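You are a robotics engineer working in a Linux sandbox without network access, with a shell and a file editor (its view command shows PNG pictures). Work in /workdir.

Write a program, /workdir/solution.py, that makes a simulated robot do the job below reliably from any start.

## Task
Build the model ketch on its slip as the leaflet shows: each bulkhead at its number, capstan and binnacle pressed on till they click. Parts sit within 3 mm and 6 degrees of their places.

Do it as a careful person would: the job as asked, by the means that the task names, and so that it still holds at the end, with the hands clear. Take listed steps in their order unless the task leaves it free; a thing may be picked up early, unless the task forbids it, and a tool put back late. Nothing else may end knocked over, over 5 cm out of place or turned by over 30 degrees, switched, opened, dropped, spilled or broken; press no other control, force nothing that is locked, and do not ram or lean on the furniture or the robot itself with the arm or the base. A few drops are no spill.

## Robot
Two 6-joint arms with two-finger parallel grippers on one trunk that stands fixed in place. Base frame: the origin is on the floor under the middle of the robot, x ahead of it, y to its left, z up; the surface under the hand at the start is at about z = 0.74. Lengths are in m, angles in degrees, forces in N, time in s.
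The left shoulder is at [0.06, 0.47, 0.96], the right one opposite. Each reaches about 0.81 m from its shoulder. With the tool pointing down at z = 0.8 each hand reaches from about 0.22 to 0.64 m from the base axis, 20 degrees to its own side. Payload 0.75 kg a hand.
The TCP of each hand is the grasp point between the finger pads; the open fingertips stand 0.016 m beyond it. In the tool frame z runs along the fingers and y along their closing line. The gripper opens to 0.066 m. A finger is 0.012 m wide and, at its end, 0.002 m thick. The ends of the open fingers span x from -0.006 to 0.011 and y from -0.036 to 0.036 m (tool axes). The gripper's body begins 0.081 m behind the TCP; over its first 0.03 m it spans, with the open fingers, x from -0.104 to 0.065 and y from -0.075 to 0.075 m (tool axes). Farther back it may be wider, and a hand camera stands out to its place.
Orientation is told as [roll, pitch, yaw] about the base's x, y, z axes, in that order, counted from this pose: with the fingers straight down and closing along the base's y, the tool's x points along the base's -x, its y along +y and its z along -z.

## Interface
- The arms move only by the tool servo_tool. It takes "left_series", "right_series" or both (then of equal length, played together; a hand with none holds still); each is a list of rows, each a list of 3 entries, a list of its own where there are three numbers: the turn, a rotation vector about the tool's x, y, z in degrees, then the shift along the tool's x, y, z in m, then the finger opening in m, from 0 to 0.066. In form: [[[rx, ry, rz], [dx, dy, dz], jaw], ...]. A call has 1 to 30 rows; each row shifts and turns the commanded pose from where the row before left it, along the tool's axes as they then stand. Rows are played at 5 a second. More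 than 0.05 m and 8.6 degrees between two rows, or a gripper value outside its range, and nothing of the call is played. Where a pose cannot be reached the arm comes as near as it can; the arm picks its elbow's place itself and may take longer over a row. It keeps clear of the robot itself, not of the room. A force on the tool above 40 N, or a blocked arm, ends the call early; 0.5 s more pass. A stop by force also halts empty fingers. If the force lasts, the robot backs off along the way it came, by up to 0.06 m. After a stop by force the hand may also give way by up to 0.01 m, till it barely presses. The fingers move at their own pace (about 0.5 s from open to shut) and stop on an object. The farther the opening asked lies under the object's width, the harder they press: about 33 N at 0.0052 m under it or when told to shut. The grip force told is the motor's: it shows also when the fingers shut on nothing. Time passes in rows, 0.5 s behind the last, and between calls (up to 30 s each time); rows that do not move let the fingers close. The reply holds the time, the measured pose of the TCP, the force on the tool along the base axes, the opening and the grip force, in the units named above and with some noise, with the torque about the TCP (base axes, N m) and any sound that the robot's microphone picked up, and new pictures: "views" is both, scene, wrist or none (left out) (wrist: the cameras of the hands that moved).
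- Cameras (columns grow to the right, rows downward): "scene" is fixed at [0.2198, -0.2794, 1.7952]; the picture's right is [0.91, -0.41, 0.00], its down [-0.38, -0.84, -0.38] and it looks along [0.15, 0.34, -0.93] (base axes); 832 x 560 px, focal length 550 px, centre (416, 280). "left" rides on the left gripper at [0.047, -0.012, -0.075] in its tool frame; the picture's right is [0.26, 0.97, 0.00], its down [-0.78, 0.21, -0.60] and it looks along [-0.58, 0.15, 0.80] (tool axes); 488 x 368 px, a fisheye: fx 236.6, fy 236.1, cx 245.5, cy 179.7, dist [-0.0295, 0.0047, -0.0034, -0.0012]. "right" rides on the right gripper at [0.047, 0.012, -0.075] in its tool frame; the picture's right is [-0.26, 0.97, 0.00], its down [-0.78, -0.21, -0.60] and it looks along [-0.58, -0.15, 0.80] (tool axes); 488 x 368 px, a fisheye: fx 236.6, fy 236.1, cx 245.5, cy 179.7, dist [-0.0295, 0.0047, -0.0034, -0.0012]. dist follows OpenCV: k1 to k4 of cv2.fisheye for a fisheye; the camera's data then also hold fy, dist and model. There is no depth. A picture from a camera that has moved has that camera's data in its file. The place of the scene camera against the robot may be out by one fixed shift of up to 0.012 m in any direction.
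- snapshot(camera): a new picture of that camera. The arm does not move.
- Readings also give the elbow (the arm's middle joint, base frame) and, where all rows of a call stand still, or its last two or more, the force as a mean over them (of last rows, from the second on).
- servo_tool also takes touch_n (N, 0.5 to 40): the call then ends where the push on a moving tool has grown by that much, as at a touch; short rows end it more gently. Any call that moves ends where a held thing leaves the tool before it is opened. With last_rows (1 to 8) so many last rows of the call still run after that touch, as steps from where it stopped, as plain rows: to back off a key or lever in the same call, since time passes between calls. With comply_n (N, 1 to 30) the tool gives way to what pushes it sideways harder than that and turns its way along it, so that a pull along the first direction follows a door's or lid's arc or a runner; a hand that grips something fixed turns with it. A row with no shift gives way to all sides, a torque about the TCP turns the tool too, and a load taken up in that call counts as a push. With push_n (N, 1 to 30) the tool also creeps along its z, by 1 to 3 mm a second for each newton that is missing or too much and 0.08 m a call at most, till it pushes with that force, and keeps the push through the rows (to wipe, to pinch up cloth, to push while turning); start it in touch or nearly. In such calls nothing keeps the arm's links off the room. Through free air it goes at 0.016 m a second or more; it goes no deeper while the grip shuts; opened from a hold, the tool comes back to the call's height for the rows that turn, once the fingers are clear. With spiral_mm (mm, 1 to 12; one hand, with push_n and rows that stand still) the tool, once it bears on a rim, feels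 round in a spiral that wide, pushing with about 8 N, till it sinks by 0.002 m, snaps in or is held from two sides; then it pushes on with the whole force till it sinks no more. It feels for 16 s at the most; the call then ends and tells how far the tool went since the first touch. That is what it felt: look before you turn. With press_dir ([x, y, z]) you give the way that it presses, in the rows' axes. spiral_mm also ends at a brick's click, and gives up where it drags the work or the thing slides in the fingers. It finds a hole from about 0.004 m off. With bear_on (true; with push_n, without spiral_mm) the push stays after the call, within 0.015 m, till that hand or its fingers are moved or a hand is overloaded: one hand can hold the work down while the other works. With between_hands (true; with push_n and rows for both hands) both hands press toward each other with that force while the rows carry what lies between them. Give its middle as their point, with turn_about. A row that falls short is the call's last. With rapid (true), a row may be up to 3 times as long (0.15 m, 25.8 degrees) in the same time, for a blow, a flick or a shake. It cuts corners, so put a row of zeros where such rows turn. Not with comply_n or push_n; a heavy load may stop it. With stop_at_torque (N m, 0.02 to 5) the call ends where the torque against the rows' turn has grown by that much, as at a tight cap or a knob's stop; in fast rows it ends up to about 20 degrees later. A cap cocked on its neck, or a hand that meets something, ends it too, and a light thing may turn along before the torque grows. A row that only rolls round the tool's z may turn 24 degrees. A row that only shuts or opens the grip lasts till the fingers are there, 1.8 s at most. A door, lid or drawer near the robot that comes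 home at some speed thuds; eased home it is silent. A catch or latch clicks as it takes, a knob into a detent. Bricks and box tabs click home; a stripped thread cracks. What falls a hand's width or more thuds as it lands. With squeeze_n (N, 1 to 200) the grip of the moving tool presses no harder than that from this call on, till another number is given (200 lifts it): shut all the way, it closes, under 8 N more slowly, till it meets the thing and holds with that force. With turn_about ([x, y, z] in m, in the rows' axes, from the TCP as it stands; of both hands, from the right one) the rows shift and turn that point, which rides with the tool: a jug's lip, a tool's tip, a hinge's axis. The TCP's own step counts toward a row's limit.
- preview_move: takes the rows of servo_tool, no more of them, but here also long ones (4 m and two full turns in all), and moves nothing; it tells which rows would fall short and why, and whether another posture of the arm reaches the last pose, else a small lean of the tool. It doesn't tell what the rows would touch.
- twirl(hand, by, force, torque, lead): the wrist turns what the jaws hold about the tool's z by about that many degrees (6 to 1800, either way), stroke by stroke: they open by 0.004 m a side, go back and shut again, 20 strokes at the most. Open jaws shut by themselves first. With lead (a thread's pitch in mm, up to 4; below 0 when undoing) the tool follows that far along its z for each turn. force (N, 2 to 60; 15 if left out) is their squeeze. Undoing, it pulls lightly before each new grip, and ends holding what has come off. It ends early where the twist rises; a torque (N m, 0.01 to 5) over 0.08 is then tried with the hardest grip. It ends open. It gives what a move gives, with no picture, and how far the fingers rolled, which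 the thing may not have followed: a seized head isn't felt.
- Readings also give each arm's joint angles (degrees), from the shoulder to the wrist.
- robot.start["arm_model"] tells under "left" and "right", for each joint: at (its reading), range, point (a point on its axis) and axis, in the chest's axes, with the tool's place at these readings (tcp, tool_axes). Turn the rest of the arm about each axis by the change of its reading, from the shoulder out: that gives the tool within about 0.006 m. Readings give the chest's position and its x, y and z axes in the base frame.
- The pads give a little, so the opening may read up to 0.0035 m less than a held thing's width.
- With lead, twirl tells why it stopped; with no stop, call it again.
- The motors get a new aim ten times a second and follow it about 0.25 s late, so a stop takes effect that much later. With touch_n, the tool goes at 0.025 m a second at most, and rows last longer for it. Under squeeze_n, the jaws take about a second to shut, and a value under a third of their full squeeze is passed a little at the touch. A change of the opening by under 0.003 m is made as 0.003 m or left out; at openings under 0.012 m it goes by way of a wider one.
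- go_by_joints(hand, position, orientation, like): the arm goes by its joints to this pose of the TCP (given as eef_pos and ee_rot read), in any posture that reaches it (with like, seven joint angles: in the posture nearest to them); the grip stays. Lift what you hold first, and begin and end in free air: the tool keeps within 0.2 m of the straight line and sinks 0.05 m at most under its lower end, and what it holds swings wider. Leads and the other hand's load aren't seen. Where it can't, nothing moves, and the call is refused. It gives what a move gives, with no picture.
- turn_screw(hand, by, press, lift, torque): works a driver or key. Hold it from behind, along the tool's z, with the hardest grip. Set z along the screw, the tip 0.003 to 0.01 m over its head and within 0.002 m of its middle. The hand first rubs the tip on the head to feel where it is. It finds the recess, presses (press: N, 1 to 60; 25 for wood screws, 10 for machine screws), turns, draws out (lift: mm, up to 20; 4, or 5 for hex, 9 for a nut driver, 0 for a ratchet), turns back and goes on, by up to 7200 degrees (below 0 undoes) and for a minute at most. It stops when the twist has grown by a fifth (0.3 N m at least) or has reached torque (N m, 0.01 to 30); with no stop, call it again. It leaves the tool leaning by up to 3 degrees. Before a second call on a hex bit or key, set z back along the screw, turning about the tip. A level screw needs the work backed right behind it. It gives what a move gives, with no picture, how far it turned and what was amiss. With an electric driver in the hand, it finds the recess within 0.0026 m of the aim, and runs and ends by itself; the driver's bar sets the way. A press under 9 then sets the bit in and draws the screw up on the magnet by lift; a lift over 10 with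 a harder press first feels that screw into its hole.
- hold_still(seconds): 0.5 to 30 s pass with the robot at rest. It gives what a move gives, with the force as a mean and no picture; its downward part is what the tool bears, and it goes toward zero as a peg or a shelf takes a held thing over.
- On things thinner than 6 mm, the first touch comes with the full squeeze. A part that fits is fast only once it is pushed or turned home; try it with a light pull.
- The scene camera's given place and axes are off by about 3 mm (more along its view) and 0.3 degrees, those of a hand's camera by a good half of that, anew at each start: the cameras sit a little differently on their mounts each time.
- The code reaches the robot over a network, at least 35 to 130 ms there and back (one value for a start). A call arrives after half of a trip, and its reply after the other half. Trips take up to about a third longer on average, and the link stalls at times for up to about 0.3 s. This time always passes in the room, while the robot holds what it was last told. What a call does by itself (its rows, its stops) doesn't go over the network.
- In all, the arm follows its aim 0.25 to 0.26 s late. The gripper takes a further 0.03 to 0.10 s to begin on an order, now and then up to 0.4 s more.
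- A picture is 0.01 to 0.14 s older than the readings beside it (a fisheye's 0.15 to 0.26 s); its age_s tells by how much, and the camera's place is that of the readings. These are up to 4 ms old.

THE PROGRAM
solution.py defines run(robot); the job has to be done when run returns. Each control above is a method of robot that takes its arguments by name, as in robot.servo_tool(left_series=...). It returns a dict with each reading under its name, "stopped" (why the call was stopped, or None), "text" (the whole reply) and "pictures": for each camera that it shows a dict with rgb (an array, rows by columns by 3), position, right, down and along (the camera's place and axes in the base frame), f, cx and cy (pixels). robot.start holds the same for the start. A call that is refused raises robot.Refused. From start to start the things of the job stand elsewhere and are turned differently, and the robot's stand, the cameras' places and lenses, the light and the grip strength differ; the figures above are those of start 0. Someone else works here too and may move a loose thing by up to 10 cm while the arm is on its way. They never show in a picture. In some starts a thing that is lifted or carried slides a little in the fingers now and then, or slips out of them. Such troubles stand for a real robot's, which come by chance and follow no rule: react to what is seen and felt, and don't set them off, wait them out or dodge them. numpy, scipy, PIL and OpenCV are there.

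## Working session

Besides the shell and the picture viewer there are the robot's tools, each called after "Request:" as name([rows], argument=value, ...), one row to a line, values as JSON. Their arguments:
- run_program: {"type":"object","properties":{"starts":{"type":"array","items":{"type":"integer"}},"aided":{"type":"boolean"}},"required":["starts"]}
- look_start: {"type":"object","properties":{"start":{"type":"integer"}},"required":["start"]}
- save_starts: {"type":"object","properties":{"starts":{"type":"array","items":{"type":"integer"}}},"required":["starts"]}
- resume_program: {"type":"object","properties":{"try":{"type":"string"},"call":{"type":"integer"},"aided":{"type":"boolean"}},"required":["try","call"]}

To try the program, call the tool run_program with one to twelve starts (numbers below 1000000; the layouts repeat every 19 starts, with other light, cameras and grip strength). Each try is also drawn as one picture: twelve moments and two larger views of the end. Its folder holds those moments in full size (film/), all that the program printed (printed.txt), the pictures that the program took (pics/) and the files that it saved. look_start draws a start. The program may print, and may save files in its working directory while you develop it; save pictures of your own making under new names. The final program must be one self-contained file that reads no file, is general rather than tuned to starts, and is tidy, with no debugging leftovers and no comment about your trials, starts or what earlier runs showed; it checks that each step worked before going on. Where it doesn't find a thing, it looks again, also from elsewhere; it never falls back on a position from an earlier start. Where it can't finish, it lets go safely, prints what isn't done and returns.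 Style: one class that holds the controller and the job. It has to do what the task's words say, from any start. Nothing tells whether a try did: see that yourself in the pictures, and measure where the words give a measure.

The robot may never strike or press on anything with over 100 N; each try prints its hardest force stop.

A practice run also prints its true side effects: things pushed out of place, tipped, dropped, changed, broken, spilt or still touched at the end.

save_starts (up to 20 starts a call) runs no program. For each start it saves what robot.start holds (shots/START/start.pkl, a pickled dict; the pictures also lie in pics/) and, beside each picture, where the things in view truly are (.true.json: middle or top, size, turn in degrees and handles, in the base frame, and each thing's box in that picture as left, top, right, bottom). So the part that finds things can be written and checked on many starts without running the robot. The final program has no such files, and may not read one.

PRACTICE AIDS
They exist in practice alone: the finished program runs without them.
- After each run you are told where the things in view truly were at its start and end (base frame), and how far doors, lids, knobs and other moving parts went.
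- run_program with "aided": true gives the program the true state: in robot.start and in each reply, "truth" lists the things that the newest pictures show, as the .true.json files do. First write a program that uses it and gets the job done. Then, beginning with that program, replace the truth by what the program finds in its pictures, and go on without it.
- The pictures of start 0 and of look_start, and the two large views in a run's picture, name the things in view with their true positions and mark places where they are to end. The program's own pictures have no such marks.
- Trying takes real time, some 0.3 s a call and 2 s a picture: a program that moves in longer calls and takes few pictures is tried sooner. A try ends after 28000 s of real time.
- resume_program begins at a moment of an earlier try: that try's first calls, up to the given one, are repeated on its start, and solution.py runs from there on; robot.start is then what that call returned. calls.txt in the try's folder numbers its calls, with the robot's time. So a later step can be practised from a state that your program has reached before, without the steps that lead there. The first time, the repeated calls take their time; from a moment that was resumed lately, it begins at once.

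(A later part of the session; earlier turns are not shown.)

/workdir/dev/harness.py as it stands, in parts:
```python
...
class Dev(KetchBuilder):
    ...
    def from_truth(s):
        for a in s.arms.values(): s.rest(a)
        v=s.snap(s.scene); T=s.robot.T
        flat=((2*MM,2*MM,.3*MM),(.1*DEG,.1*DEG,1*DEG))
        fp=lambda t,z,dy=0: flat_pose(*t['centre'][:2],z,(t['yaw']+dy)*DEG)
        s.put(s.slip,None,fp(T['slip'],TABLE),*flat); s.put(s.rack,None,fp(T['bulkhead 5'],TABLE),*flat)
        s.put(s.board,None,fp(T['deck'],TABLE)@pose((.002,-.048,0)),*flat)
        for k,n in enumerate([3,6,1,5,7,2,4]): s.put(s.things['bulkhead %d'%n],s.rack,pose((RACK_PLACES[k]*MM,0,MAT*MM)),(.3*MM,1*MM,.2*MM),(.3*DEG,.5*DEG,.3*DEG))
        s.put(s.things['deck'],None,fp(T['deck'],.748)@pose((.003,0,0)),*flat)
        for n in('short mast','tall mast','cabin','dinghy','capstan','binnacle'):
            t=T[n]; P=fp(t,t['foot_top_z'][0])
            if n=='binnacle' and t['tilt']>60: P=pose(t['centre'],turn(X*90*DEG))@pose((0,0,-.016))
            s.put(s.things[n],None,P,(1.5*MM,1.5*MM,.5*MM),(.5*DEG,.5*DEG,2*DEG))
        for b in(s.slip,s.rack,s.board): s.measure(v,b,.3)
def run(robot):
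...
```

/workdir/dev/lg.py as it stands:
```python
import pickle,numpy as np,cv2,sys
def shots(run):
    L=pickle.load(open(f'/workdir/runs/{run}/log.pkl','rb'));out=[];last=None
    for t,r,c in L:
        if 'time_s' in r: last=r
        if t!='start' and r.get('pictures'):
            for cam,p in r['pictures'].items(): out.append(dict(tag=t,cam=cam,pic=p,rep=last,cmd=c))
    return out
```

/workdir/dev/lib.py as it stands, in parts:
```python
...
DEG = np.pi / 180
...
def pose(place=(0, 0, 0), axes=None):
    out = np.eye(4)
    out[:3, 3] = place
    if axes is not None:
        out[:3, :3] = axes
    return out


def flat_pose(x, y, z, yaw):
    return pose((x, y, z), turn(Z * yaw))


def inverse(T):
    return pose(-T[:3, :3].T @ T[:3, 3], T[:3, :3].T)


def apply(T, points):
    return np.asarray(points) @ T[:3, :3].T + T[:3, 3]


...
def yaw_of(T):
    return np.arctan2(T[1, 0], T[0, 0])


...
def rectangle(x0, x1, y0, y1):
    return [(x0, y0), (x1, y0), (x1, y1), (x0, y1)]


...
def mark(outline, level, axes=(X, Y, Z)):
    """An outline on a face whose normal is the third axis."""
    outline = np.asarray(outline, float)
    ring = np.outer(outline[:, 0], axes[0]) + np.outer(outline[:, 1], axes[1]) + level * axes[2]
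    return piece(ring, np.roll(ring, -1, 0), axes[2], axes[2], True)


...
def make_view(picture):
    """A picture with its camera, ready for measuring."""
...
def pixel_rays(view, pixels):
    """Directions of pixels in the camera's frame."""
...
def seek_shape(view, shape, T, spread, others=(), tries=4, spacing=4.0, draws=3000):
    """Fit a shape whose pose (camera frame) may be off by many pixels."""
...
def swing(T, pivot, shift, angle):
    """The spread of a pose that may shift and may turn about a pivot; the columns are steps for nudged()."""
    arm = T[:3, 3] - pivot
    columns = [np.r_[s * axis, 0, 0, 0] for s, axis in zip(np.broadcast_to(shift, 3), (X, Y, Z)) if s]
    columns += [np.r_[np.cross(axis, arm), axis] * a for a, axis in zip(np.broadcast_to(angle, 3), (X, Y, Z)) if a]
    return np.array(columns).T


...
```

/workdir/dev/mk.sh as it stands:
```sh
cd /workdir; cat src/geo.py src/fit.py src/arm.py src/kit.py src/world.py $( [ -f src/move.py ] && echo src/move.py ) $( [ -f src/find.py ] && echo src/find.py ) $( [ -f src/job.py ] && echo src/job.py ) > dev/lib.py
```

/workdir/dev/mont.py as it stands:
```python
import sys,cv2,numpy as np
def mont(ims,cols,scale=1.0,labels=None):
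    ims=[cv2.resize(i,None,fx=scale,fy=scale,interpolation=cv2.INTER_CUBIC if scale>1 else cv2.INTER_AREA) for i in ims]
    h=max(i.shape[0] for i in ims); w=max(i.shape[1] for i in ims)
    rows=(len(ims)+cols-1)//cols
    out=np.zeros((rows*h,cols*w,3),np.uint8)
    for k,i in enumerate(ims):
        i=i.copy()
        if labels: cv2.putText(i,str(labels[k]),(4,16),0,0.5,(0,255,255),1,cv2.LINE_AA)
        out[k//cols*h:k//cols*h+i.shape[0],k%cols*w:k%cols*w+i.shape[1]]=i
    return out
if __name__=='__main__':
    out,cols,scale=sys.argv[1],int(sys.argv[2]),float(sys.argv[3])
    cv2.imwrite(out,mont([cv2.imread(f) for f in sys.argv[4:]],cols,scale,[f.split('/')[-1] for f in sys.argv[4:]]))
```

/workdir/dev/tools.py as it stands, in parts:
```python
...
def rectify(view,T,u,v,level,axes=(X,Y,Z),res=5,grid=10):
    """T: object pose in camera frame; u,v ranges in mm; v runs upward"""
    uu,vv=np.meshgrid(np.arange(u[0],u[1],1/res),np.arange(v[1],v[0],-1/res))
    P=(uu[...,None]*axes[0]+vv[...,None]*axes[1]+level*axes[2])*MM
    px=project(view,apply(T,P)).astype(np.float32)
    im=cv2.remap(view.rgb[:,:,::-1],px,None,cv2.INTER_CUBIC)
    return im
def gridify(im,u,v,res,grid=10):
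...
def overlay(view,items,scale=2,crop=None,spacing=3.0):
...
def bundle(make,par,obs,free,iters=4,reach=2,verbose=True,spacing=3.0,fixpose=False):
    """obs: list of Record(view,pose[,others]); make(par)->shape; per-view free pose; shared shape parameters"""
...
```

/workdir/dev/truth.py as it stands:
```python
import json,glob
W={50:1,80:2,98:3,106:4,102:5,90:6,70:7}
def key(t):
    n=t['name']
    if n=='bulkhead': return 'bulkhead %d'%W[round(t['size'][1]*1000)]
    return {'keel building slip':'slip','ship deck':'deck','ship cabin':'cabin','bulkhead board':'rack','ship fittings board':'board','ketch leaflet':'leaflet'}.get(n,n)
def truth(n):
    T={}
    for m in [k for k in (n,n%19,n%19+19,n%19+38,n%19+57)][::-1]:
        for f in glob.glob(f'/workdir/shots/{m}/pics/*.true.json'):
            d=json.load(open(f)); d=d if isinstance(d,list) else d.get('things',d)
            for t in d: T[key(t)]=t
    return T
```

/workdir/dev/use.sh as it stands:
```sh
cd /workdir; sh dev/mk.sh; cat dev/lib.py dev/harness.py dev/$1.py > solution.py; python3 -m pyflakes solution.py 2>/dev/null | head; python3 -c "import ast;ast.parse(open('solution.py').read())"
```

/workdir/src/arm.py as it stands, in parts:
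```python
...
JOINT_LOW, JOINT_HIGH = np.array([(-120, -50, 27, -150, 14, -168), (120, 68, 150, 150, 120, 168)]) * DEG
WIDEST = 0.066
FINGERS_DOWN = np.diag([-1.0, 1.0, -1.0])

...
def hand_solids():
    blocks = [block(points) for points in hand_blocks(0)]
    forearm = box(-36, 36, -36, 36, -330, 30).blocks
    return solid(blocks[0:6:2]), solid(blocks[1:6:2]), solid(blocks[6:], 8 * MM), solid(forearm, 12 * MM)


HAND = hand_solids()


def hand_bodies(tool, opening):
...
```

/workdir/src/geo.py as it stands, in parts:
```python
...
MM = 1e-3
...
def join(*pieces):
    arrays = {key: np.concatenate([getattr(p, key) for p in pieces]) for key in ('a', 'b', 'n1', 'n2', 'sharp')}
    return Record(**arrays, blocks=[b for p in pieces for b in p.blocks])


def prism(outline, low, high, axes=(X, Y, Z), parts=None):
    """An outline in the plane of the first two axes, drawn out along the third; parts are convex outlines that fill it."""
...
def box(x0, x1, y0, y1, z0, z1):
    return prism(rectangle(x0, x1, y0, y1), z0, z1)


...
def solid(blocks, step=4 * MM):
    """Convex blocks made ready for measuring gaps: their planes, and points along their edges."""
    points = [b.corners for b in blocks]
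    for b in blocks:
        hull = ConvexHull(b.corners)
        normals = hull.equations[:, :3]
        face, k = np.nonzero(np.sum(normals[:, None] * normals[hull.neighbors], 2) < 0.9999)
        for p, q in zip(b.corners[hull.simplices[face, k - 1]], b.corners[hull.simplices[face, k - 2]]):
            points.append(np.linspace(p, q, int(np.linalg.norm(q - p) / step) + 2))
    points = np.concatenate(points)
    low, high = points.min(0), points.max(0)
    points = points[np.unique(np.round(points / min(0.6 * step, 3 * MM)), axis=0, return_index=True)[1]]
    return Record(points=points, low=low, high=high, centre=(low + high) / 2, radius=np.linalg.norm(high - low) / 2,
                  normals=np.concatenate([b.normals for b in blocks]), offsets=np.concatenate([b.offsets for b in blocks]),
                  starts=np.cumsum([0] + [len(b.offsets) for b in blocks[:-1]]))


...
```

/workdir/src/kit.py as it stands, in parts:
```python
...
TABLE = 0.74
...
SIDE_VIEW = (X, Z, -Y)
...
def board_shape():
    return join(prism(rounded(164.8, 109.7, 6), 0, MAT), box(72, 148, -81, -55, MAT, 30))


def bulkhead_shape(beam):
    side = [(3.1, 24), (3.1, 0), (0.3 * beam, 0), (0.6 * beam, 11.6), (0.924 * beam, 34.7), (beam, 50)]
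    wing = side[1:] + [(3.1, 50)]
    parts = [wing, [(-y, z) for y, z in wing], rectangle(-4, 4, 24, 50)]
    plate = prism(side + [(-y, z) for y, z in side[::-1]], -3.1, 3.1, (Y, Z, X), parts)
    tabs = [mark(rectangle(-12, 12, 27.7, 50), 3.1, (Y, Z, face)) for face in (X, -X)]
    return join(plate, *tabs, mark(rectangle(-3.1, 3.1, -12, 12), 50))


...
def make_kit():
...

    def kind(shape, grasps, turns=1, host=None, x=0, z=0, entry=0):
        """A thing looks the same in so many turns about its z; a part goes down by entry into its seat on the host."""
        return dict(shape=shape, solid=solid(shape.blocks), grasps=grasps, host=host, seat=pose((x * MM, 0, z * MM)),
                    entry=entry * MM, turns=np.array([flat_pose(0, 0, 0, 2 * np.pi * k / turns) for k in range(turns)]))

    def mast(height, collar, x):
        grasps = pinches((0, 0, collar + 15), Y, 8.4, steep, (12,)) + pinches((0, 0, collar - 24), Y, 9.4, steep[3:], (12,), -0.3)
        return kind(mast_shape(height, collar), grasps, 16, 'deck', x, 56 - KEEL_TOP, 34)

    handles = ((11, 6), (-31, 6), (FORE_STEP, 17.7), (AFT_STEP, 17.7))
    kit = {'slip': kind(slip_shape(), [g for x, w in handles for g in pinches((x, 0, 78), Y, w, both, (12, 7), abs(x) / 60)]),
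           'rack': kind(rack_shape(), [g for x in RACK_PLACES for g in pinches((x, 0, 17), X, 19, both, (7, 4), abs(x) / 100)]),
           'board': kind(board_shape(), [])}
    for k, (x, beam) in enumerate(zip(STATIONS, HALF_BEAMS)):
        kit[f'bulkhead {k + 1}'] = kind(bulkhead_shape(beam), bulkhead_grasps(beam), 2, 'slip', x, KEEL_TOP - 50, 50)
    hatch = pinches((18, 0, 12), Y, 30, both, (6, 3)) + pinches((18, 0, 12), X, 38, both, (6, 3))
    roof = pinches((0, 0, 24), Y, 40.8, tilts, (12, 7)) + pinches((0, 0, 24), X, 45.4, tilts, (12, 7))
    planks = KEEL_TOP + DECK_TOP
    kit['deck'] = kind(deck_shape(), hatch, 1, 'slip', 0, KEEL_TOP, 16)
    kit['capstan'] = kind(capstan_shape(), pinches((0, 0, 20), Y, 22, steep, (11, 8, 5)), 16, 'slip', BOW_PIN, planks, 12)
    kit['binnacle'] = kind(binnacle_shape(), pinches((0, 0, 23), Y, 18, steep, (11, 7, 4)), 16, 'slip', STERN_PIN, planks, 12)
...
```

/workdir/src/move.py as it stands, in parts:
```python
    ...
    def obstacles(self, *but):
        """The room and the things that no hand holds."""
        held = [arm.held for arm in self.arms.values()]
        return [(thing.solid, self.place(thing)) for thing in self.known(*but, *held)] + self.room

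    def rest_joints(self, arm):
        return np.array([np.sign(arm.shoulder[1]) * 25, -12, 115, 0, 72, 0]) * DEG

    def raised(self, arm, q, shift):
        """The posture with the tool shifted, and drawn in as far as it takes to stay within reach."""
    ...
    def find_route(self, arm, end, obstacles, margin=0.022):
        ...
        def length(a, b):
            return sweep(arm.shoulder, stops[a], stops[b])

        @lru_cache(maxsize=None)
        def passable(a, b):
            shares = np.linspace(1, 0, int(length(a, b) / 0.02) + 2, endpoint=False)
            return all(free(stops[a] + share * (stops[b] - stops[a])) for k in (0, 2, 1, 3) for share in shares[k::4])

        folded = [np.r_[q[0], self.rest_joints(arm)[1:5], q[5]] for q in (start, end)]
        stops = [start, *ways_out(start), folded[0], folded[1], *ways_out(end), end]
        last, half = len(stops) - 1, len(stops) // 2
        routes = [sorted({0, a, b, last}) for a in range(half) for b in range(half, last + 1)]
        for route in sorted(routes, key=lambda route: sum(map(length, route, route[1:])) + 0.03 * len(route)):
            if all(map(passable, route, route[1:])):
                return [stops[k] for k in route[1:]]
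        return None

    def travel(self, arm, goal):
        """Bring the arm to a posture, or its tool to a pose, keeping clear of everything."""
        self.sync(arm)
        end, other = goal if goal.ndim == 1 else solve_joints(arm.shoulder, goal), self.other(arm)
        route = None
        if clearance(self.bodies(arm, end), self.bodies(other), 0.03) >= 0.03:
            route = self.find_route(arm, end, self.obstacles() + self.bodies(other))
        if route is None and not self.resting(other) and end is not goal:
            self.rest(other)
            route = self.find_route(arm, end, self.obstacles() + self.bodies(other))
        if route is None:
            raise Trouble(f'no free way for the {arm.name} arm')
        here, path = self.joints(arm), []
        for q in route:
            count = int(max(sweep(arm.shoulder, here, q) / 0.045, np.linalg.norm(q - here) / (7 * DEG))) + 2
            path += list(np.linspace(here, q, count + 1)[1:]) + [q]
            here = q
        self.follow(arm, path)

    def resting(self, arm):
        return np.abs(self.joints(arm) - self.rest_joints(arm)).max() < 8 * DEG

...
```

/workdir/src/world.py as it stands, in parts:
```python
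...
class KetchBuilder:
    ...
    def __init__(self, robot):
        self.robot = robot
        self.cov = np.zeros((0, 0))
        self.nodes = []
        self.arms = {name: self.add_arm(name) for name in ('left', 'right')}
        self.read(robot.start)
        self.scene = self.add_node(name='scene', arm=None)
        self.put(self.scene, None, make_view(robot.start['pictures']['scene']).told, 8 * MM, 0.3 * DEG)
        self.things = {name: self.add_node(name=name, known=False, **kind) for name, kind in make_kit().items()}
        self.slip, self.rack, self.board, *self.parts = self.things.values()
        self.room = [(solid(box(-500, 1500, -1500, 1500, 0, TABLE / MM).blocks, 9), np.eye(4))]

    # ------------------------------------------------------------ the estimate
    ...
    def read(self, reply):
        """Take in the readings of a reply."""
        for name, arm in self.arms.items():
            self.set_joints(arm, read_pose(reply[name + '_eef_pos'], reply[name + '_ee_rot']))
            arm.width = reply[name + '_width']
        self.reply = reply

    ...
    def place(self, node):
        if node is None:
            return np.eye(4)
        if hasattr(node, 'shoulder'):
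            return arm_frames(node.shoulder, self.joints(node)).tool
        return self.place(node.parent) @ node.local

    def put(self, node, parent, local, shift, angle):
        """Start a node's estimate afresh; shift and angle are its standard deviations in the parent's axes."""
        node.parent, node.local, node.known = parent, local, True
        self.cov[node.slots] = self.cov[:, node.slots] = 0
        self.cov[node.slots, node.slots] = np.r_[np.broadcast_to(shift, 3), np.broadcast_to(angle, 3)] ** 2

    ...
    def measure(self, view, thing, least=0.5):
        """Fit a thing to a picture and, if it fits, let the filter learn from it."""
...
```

View /workdir/runs/013_start7/film.png

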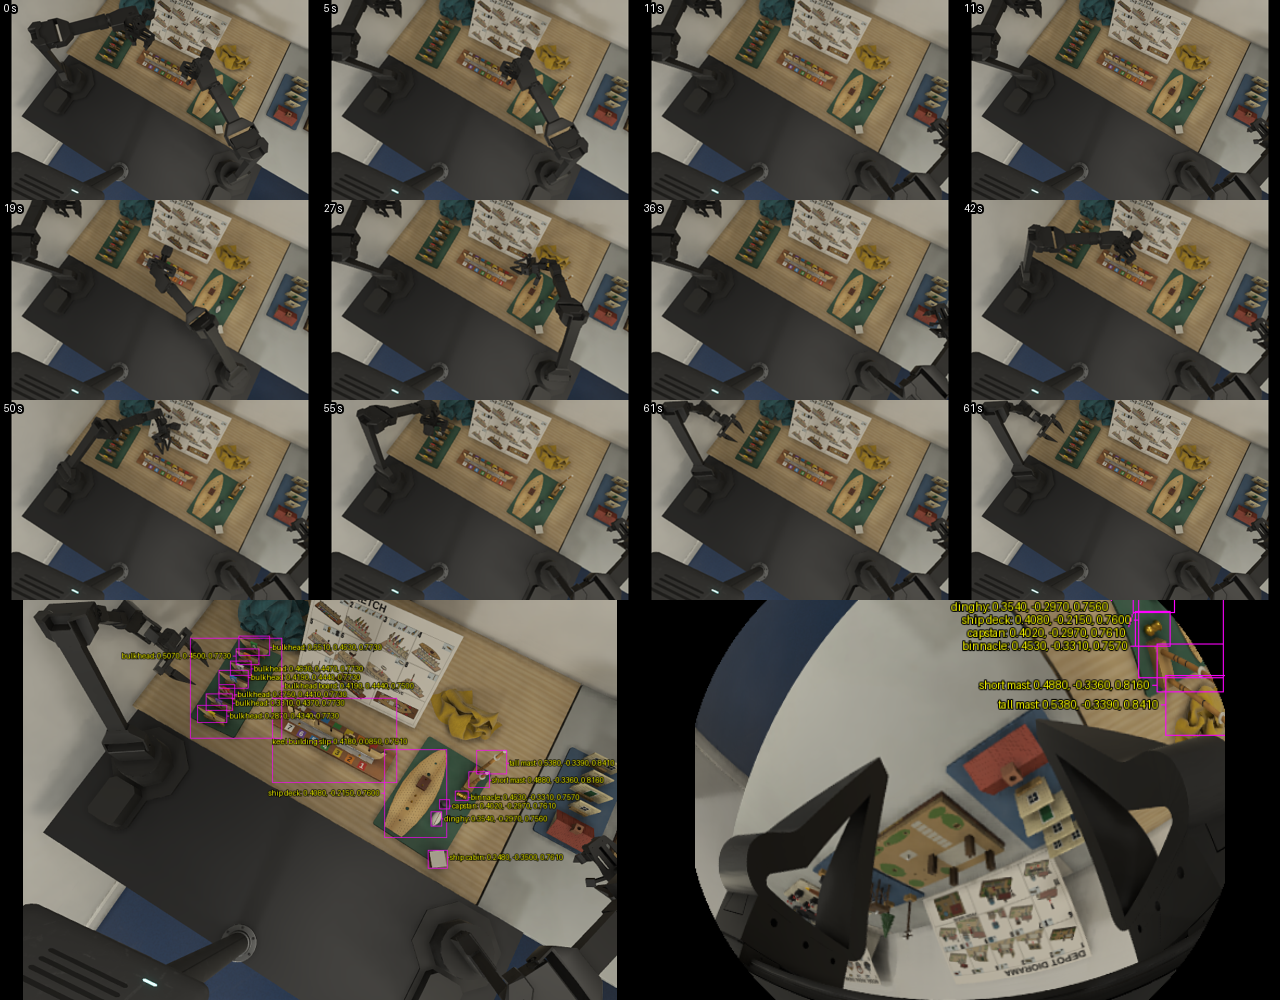

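```bash
cd /workdir && tail -3 runs/013_start7/calls.txt | cut -c1-400; ls runs/013_start7 runs/013_start7/film; grep REPLY runs/013_start7/log.txt
```

```text
17 55.2 s servo_tool
18 55.3 s snapshot
19 61.4 s servo_tool
runs/013_start7:
calls.txt
film
film.png
log.txt
pics
printed.txt
shots.pkl
solution.py
steps.txt

runs/013_start7/film:
00_0s.png
01_5s.png
02_11s.png
03_11s.png
04_19s.png
05_27s.png
06_36s.png
07_42s.png
08_50s.png
09_55s.png
10_61s.png
11_61s.png
[19] REPLY servo_tool stopped in row 26 (left hand): the arm was blocked; the commanded pose is now the measured one ['the left forearm leant on something, up to 26 N', 'stops so far: 1', 'stopped in row 26 (left hand): the arm was blocked; the commanded pose is now the measured one']
```

```bash
cd /workdir && cat > dev/c15.py <<'E'
from tools import *
from truth import truth
ims=[]
for n in (1,4,5,11,9,18):
    s=pickle.load(open(f'/workdir/shots/{n}/start.pkl','rb'));T=truth(n);v=make_view(s['pictures']['scene'])
    B=flat_pose(*T['deck']['centre'][:2],.74,T['deck']['yaw']*DEG)@pose((.002,-.048,0));print(n,B[:2,3],apply(inverse(B),[[.06,.47,0],[.06,-.47,0]])[:,:2])
    u,w=(-450,700),(-450,1200)
    ims.append(gridify(rectify(v,inverse(v.pose)@B,u,w,0,res=.55),u,w,.55,100))
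cv2.imwrite('/workdir/v/a.png',mont(ims,3))
E
cd dev; python3 c15.py
```

```text
1 [ 0.464 -0.282] [[-0.377  0.766]
 [-0.41  -0.174]]
4 [ 0.455 -0.29 ] [[-0.395  0.76 ]
 [-0.395 -0.18 ]]
5 [ 0.557 -0.234] [[-0.509  0.695]
 [-0.493 -0.245]]
11 [ 0.455 -0.29 ] [[-0.395  0.76 ]
 [-0.395 -0.18 ]]
9 [ 0.438 -0.292] [[-0.364  0.768]
 [-0.381 -0.171]]
18 [ 0.383 -0.275] [[-0.271  0.765]
 [-0.336 -0.172]]
```

View /workdir/v/a.png

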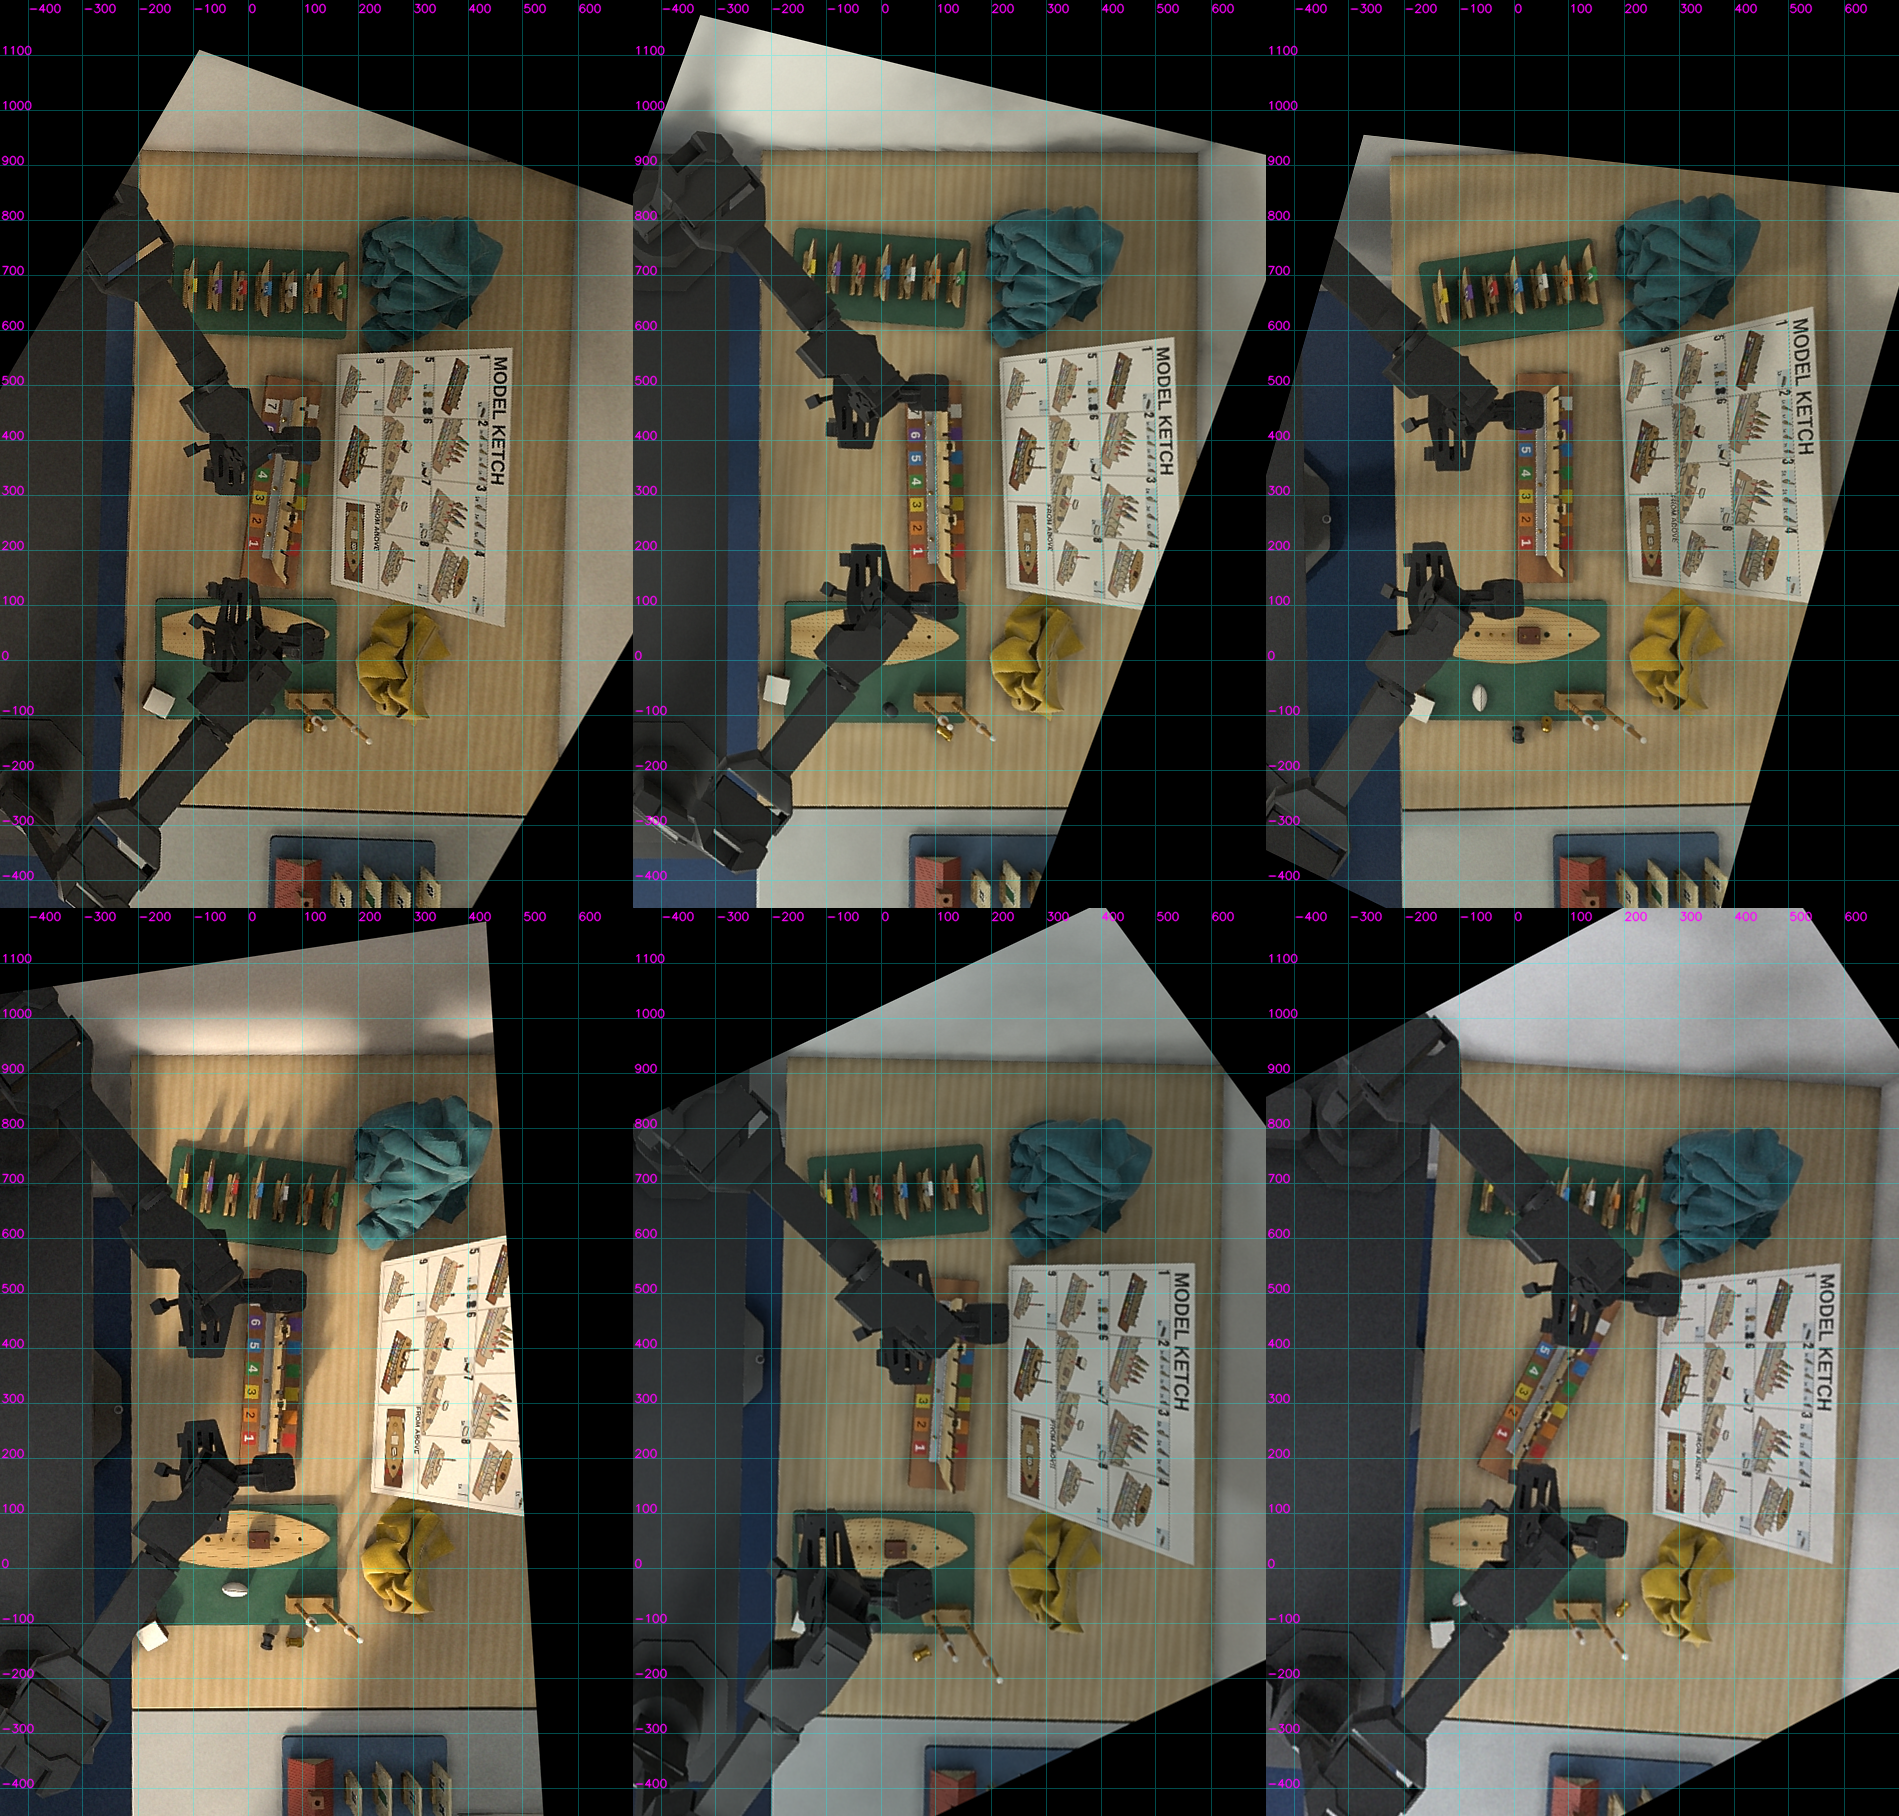

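```bash
cd /workdir && cat > dev/c16.py <<'E'
from shapes import *
from truth import truth
def V(n): return make_view(pickle.load(open(f'/workdir/shots/{n}/start.pkl','rb'))['pictures']['scene'])
def tri(*obs):
    A=np.zeros((3,3));b=np.zeros(3)
    for n,px in obs:
        v=V(n);d=v.pose[:3,:3]@pixel_rays(v,px);M=np.eye(3)-np.outer(d,d);A+=M;b+=M@v.pose[:3,3]
    return np.linalg.solve(A,b)
print(tri((7,(27,324)),(2,(21,162))),tri((3,(712,191)),(9,(746,140))))
for n,px in((7,(160,155)),(7,(27,324)),(7,(560,385)),(2,(21,162)),(3,(712,191)),(9,(746,140)),(5,(800,345)),(10,(600,362))):
    v=V(n);d=v.pose[:3,:3]@pixel_rays(v,px);print(n,[(v.pose[:3,3]+d*(z-v.pose[2,3])/d[2])[:2] for z in(.74,.83)])
def bench(p): return mark(rectangle(-p['a'],p['a'],-p['b'],p['b']),0)
def leaf(p):
    up=np.array([np.cos(p['t']*DEG),0,np.sin(p['t']*DEG)]);return mark(rectangle(-p['w'],p['w'],0,p['h']),0,(-Y,up,np.cross(-Y,up)))
P=dict(a=395.,b=597.);Q=dict(t=62.,w=210.,h=297.);obs=[];ob2=[]
for n in range(19):
    v=V(n);T=truth(n);B=flat_pose(*T['deck']['centre'][:2],.74,T['deck']['yaw']*DEG)@pose((.002,-.048,0));C=inverse(v.pose);K=np.kron(np.eye(2),C[:3,:3])
    G=B@pose((.19,.325,0));S=K@swing(G,B[:3,3],(.02,.02,.004),(.003,.003,2.5*DEG))
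    f=seek_shape(v,bench(P),C@G,S);W=v.pose@f.pose;obs.append(Record(view=v,pose=f.pose,prior=f.pose,sigma=np.array([.005]*3+[.005]*3)))
    G=W@pose((.03,.02,0));g=seek_shape(v,leaf(Q),C@G,K@swing(G,G[:3,3],(.03,.02,.004),(.01,.01,3*DEG)));L=inverse(W)@v.pose@g.pose;ob2.append(Record(view=v,pose=g.pose,prior=g.pose,sigma=np.array([.005]*3+[.005]*3)))
    R=inverse(W)@B;S=inverse(W)@flat_pose(*T['slip']['centre'][:2],.74,T['slip']['yaw']*DEG);Rk=inverse(W)@flat_pose(*T['bulkhead 5']['centre'][:2],.74,T['bulkhead 5']['yaw']*DEG)
    print(n,'%.2f'%f.share,W[:2,3],'%.1f'%(yaw_of(W)/DEG),'board',R[:2,3],'%.1f'%(yaw_of(R)/DEG),'leaf %.2f'%g.share,L[:2,3],'%.1f'%(yaw_of(L)/DEG),'slip',S[:2,3],'rack',Rk[:2,3])
bundle(bench,P,obs,list(P),reach=4);bundle(leaf,Q,ob2,list(Q),reach=4)
cv2.imwrite('/workdir/v/a.png',mont([overlay(o.view,[(bench(P),o.pose),(leaf(Q),p.pose)],.6,spacing=8) for o,p in zip(obs,ob2)][:16],4))
E
cd dev; python3 c16.py
```

```text
[-0.226  0.589  0.854] [-0.208 -0.552  0.893]
7 [array([0.199, 0.67 ]), array([0.183, 0.606])]
7 [array([-0.249,  0.675]), array([-0.228,  0.611])]
7 [array([ 0.197, -0.333]), array([ 0.18 , -0.315])]
2 [array([-0.279,  0.688]), array([-0.239,  0.605])]
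3 [array([-0.267, -0.656]), array([-0.23 , -0.594])]
9 [array([-0.276, -0.679]), array([-0.237, -0.605])]
5 [array([ 0.246, -0.587]), array([ 0.244, -0.532])]
10 [array([ 0.305, -0.252]), array([ 0.295, -0.227])]
0 0.71 [0.638 0.087] -0.2 board [-0.182 -0.327] 0.2 leaf 0.92 [0.016 0.014] 5.7 slip [-0.086  0.01 ] rack [-0.169  0.351]
1 0.85 [0.636 0.044] 0.2 board [-0.173 -0.325] 1.8 leaf 0.95 [-0.018  0.027] 0.2 slip [-0.121 -0.001] rack [-0.167  0.346]
2 0.83 [0.639 0.045] -0.1 board [-0.184 -0.336] 0.1 leaf 0.92 [0.017 0.015] 2.9 slip [-0.165  0.019] rack [-0.186  0.318]
3 0.76 [0.645 0.045] 0.0 board [-0.186 -0.319] 1.0 leaf 0.68 [0.058 0.006] 3.1 slip [-0.136 -0.   ] rack [-0.175  0.351]
4 0.74 [0.631 0.037] -0.3 board [-0.174 -0.328] 0.3 leaf 0.95 [0.053 0.014] 2.1 slip [-0.07  -0.006] rack [-0.173  0.372]
5 0.79 [0.741 0.094] 0.0 board [-0.184 -0.328] -1.0 leaf 0.92 [0.031 0.021] 1.7 slip [-0.127  0.003] rack [-0.181  0.341]
6 0.83 [0.64  0.042] 0.0 board [-0.189 -0.338] -1.0 leaf 0.87 [-0.029  0.012] 2.3 slip [-0.141 -0.012] rack [-0.154  0.333]
7 0.83 [0.597 0.095] -0.3 board [-0.187 -0.359] -2.7 leaf 0.78 [-0.013  0.004] 2.4 slip [-0.179 -0.011] rack [-0.18   0.348]
8 0.83 [0.642 0.098] -0.0 board [-0.187 -0.338] 0.0 leaf 0.94 [0.032 0.017] -6.3 slip [-0.18   0.001] rack [-0.185  0.349]
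9 0.82 [0.644 0.036] -0.2 board [-0.205 -0.328] 1.2 leaf 0.91 [0.025 0.017] 0.9 slip [-0.105  0.018] rack [-0.194  0.359]
10 0.71 [0.69  0.095] 0.0 board [-0.18  -0.356] 4.0 leaf 0.92 [0.042 0.014] -6.1 slip [-0.151 -0.01 ] rack [-0.157  0.334]
11 0.79 [0.638 0.051] 0.1 board [-0.184 -0.341] -0.1 leaf 0.95 [0.053 0.007] -2.8 slip [-0.138  0.005] rack [-0.166  0.325]
12 0.83 [0.633 0.042] -0.0 board [-0.178 -0.332] 0.0 leaf 0.94 [0.029 0.006] -2.5 slip [-0.138 -0.006] rack [-0.166  0.332]
13 0.72 [0.689 0.093] 0.1 board [-0.208 -0.305] 0.9 leaf 0.89 [ 0.033 -0.003] -0.8 slip [-0.159  0.021] rack [-0.176  0.337]
14 0.78 [0.644 0.053] 0.2 board [-0.19  -0.342] -0.2 leaf 0.92 [0.047 0.007] 1.4 slip [-0.161 -0.004] rack [-0.171  0.31 ]
15 0.84 [0.588 0.092] 0.1 board [-0.184 -0.332] -0.1 leaf 0.90 [0.036 0.006] -0.9 slip [-0.133 -0.011] rack [-0.185  0.34 ]
16 0.74 [0.686 0.096] 0.2 board [-0.182 -0.335] -0.2 leaf 0.91 [0.061 0.018] 2.1 slip [-0.166 -0.01 ] rack [-0.183  0.34 ]
17 0.83 [0.635 0.052] 0.3 board [-0.182 -0.341] -0.3 leaf 0.90 [ 0.011 -0.003] 2.9 slip [-0.152 -0.01 ] rack [-0.161  0.353]
18 0.88 [0.59  0.043] 0.2 board [-0.208 -0.317] 3.8 leaf 0.88 [0.036 0.009] 2.3 slip [-0.168  0.022] rack [-0.167  0.353]
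rms 0.294 n 7036 a=395.81(0.14) b=596.57(0.21)
rms 0.202 n 3586 t=60.68(0.07) w=210.20(0.09) h=294.07(0.17)
```

```bash
cd /workdir
python3 - <<'E'
k=open('src/kit.py').read()
k=k.replace('''def bulkhead_shape''','''def bench_room():
    """The bench's slab, the wall at its left end, and the room that the leaflet, the cloths and the next bench take up."""
    leaflet = prism([(-45, 0), (110, 280), (400, 280), (400, 0)], -240, 220, SIDE_VIEW)
    return join(box(-900, 900, -1200, 700, -50, 0), box(-900, 900, 592, 700, 0, 900), leaflet,
                box(30, 400, -600, 600, 0, 55), box(-150, 400, -1200, -630, 0, 140))


def bulkhead_shape''')
k=k.replace('''    def kind(shape, grasps, turns=1, host=None, x=0, z=0, entry=0):''','''    def kind(shape, grasps=(), turns=1, host=None, x=0, z=0, entry=0):''')
k=k.replace('''    kit = {'slip': kind''','''    kit = {'bench': dict(kind(bench_room()), shape=mark(rectangle(-395.8, 395.8, -596.6, 596.6), 0)),
           'slip': kind''').replace("kind(board_shape(), [])","kind(board_shape())")
k=k.replace("solid=solid(shape.blocks), grasps","solid=solid(shape.blocks), grasps")
open('src/kit.py','w').write(k)
g=open('src/geo.py').read()
g=g.replace("points.append(np.linspace(p, q, int(np.linalg.norm(q - p) / step) + 2))","points.append(np.linspace(p, q, min(int(np.linalg.norm(q - p) / step), 100) + 2))")
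open('src/geo.py','w').write(g)
w=open('src/world.py').read()
w=w.replace('''        self.slip, self.rack, self.board, *self.parts = self.things.values()
        self.room = [(solid(box(-500, 1500, -1500, 1500, 0, TABLE / MM).blocks, 9), np.eye(4))]
''','''        self.bench, self.slip, self.rack, self.board, *self.parts = self.things.values()
''')
open('src/world.py','w').write(w)
a=open('src/arm.py').read()
a=a.replace('''HAND = hand_solids()
''','''HAND = hand_solids()
STAND = solid(join(box(-230, 185, -610, 610, 700, 850), *[box(-60, 165, y - 105, y + 105, 850, 890) for y in (-470, 470)]).blocks, 12 * MM)
''')
open('src/arm.py','w').write(a)
m=open('src/move.py').read()
m=m.replace("+ self.room","+ [(STAND, np.eye(4))]")
m=m.replace("np.array([np.sign(arm.shoulder[1]) * 25, -12, 115, 0, 72, 0]) * DEG","REST").replace('''    def rest_joints(self, arm):
        return REST

''','').replace("self.rest_joints(arm)","REST")
m=m.replace("if route is None and not self.resting(other) and end is not goal:","if route is None and not self.resting(other) and goal is not REST:")
open('src/move.py','w').write(m)
a=open('src/arm.py').read()
a=a.replace("WIDEST = 0.066\n","REST = np.array([0, -32, 120, 0, 85, 0]) * DEG\nWIDEST = 0.066\n")
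open('src/arm.py','w').write(a)
h=open('dev/harness.py').read()
h=h.replace("        for b in(s.slip,s.rack,s.board): s.measure(v,b,.3)","        s.put(s.bench,None,flat_pose(*(s.place(s.board)[:2,3]+(.187,.333)),TABLE,0),(.02,.02,.3*MM),(.05*DEG,.05*DEG,1*DEG))\n        for b in(s.slip,s.rack,s.board,s.bench): s.measure(v,b,.3)")
open('dev/harness.py','w').write(h)
E
sh dev/use.sh m1
```

```text
(no output)
```

Request:
run_program(starts=[7], aided=true)

```text
start 7: the program ran to its end; ended at 326 s after 257 calls; force stops 0; side effects: ship frame is still touched; picture: runs/014_start7/film.png
truly, at the start (base frame, m): keel building slip middle [0.418, 0.085, 0.791], turned -89.0 degrees; bulkhead middle [0.375, 0.441, 0.773], turned 4.0 degrees; bulkhead middle [0.507, 0.45, 0.773], turned 4.0 degrees; bulkhead middle [0.287, 0.434, 0.773], turned 4.0 degrees; bulkhead middle [0.551, 0.453, 0.773], turned 4.0 degrees; bulkhead middle [0.419, 0.444, 0.773], turned 4.0 degrees; bulkhead middle [0.331, 0.437, 0.773], turned 4.0 degrees; bulkhead middle [0.463, 0.447, 0.773], turned 4.0 degrees; ship deck middle [0.408, -0.215, 0.76], turned -3.0 degrees; ship cabin middle [0.248, -0.35, 0.761], turned 36.0 degrees; dinghy middle [0.354, -0.297, 0.756], turned -179.0 degrees; short mast middle [0.488, -0.336, 0.816], turned -93.0 degrees; tall mast middle [0.538, -0.339, 0.841], turned -93.0 degrees; capstan middle [0.402, -0.297, 0.761], turned -93.0 degrees; binnacle middle [0.453, -0.331, 0.757], turned -89.0 degrees; ship fittings board middle [0.407, -0.263, 0.755], turned -93.0 degrees
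truly, at the end (base frame, m): keel building slip middle [0.353, 0.102, 0.791], turned -94.0 degrees; bulkhead middle [0.344, -0.014, 0.801], turned -94.0 degrees; bulkhead middle [0.347, 0.027, 0.801], turned 86.0 degrees; bulkhead middle [0.343, 0.068, 0.853], turned -93.0 degrees; bulkhead middle [0.55, 0.453, 0.773], turned 4.0 degrees; bulkhead middle [0.418, 0.444, 0.773], turned 4.0 degrees; bulkhead middle [0.33, 0.437, 0.773], turned 4.0 degrees; bulkhead middle [0.462, 0.447, 0.773], turned 4.0 degrees; ship deck middle [0.408, -0.215, 0.76], turned -3.0 degrees; ship cabin middle [0.248, -0.35, 0.761], turned 36.0 degrees; dinghy middle [0.354, -0.297, 0.756], turned -179.0 degrees; short mast middle [0.488, -0.336, 0.816], turned -93.0 degrees; tall mast middle [0.538, -0.339, 0.841], turned -93.0 degrees; capstan middle [0.402, -0.297, 0.761], turned -93.0 degrees; binnacle middle [0.453, -0.331, 0.757], turned -89.0 degrees; ketch leaflet middle [0.664, 0.102, 0.873], turned -87.0 degrees
```

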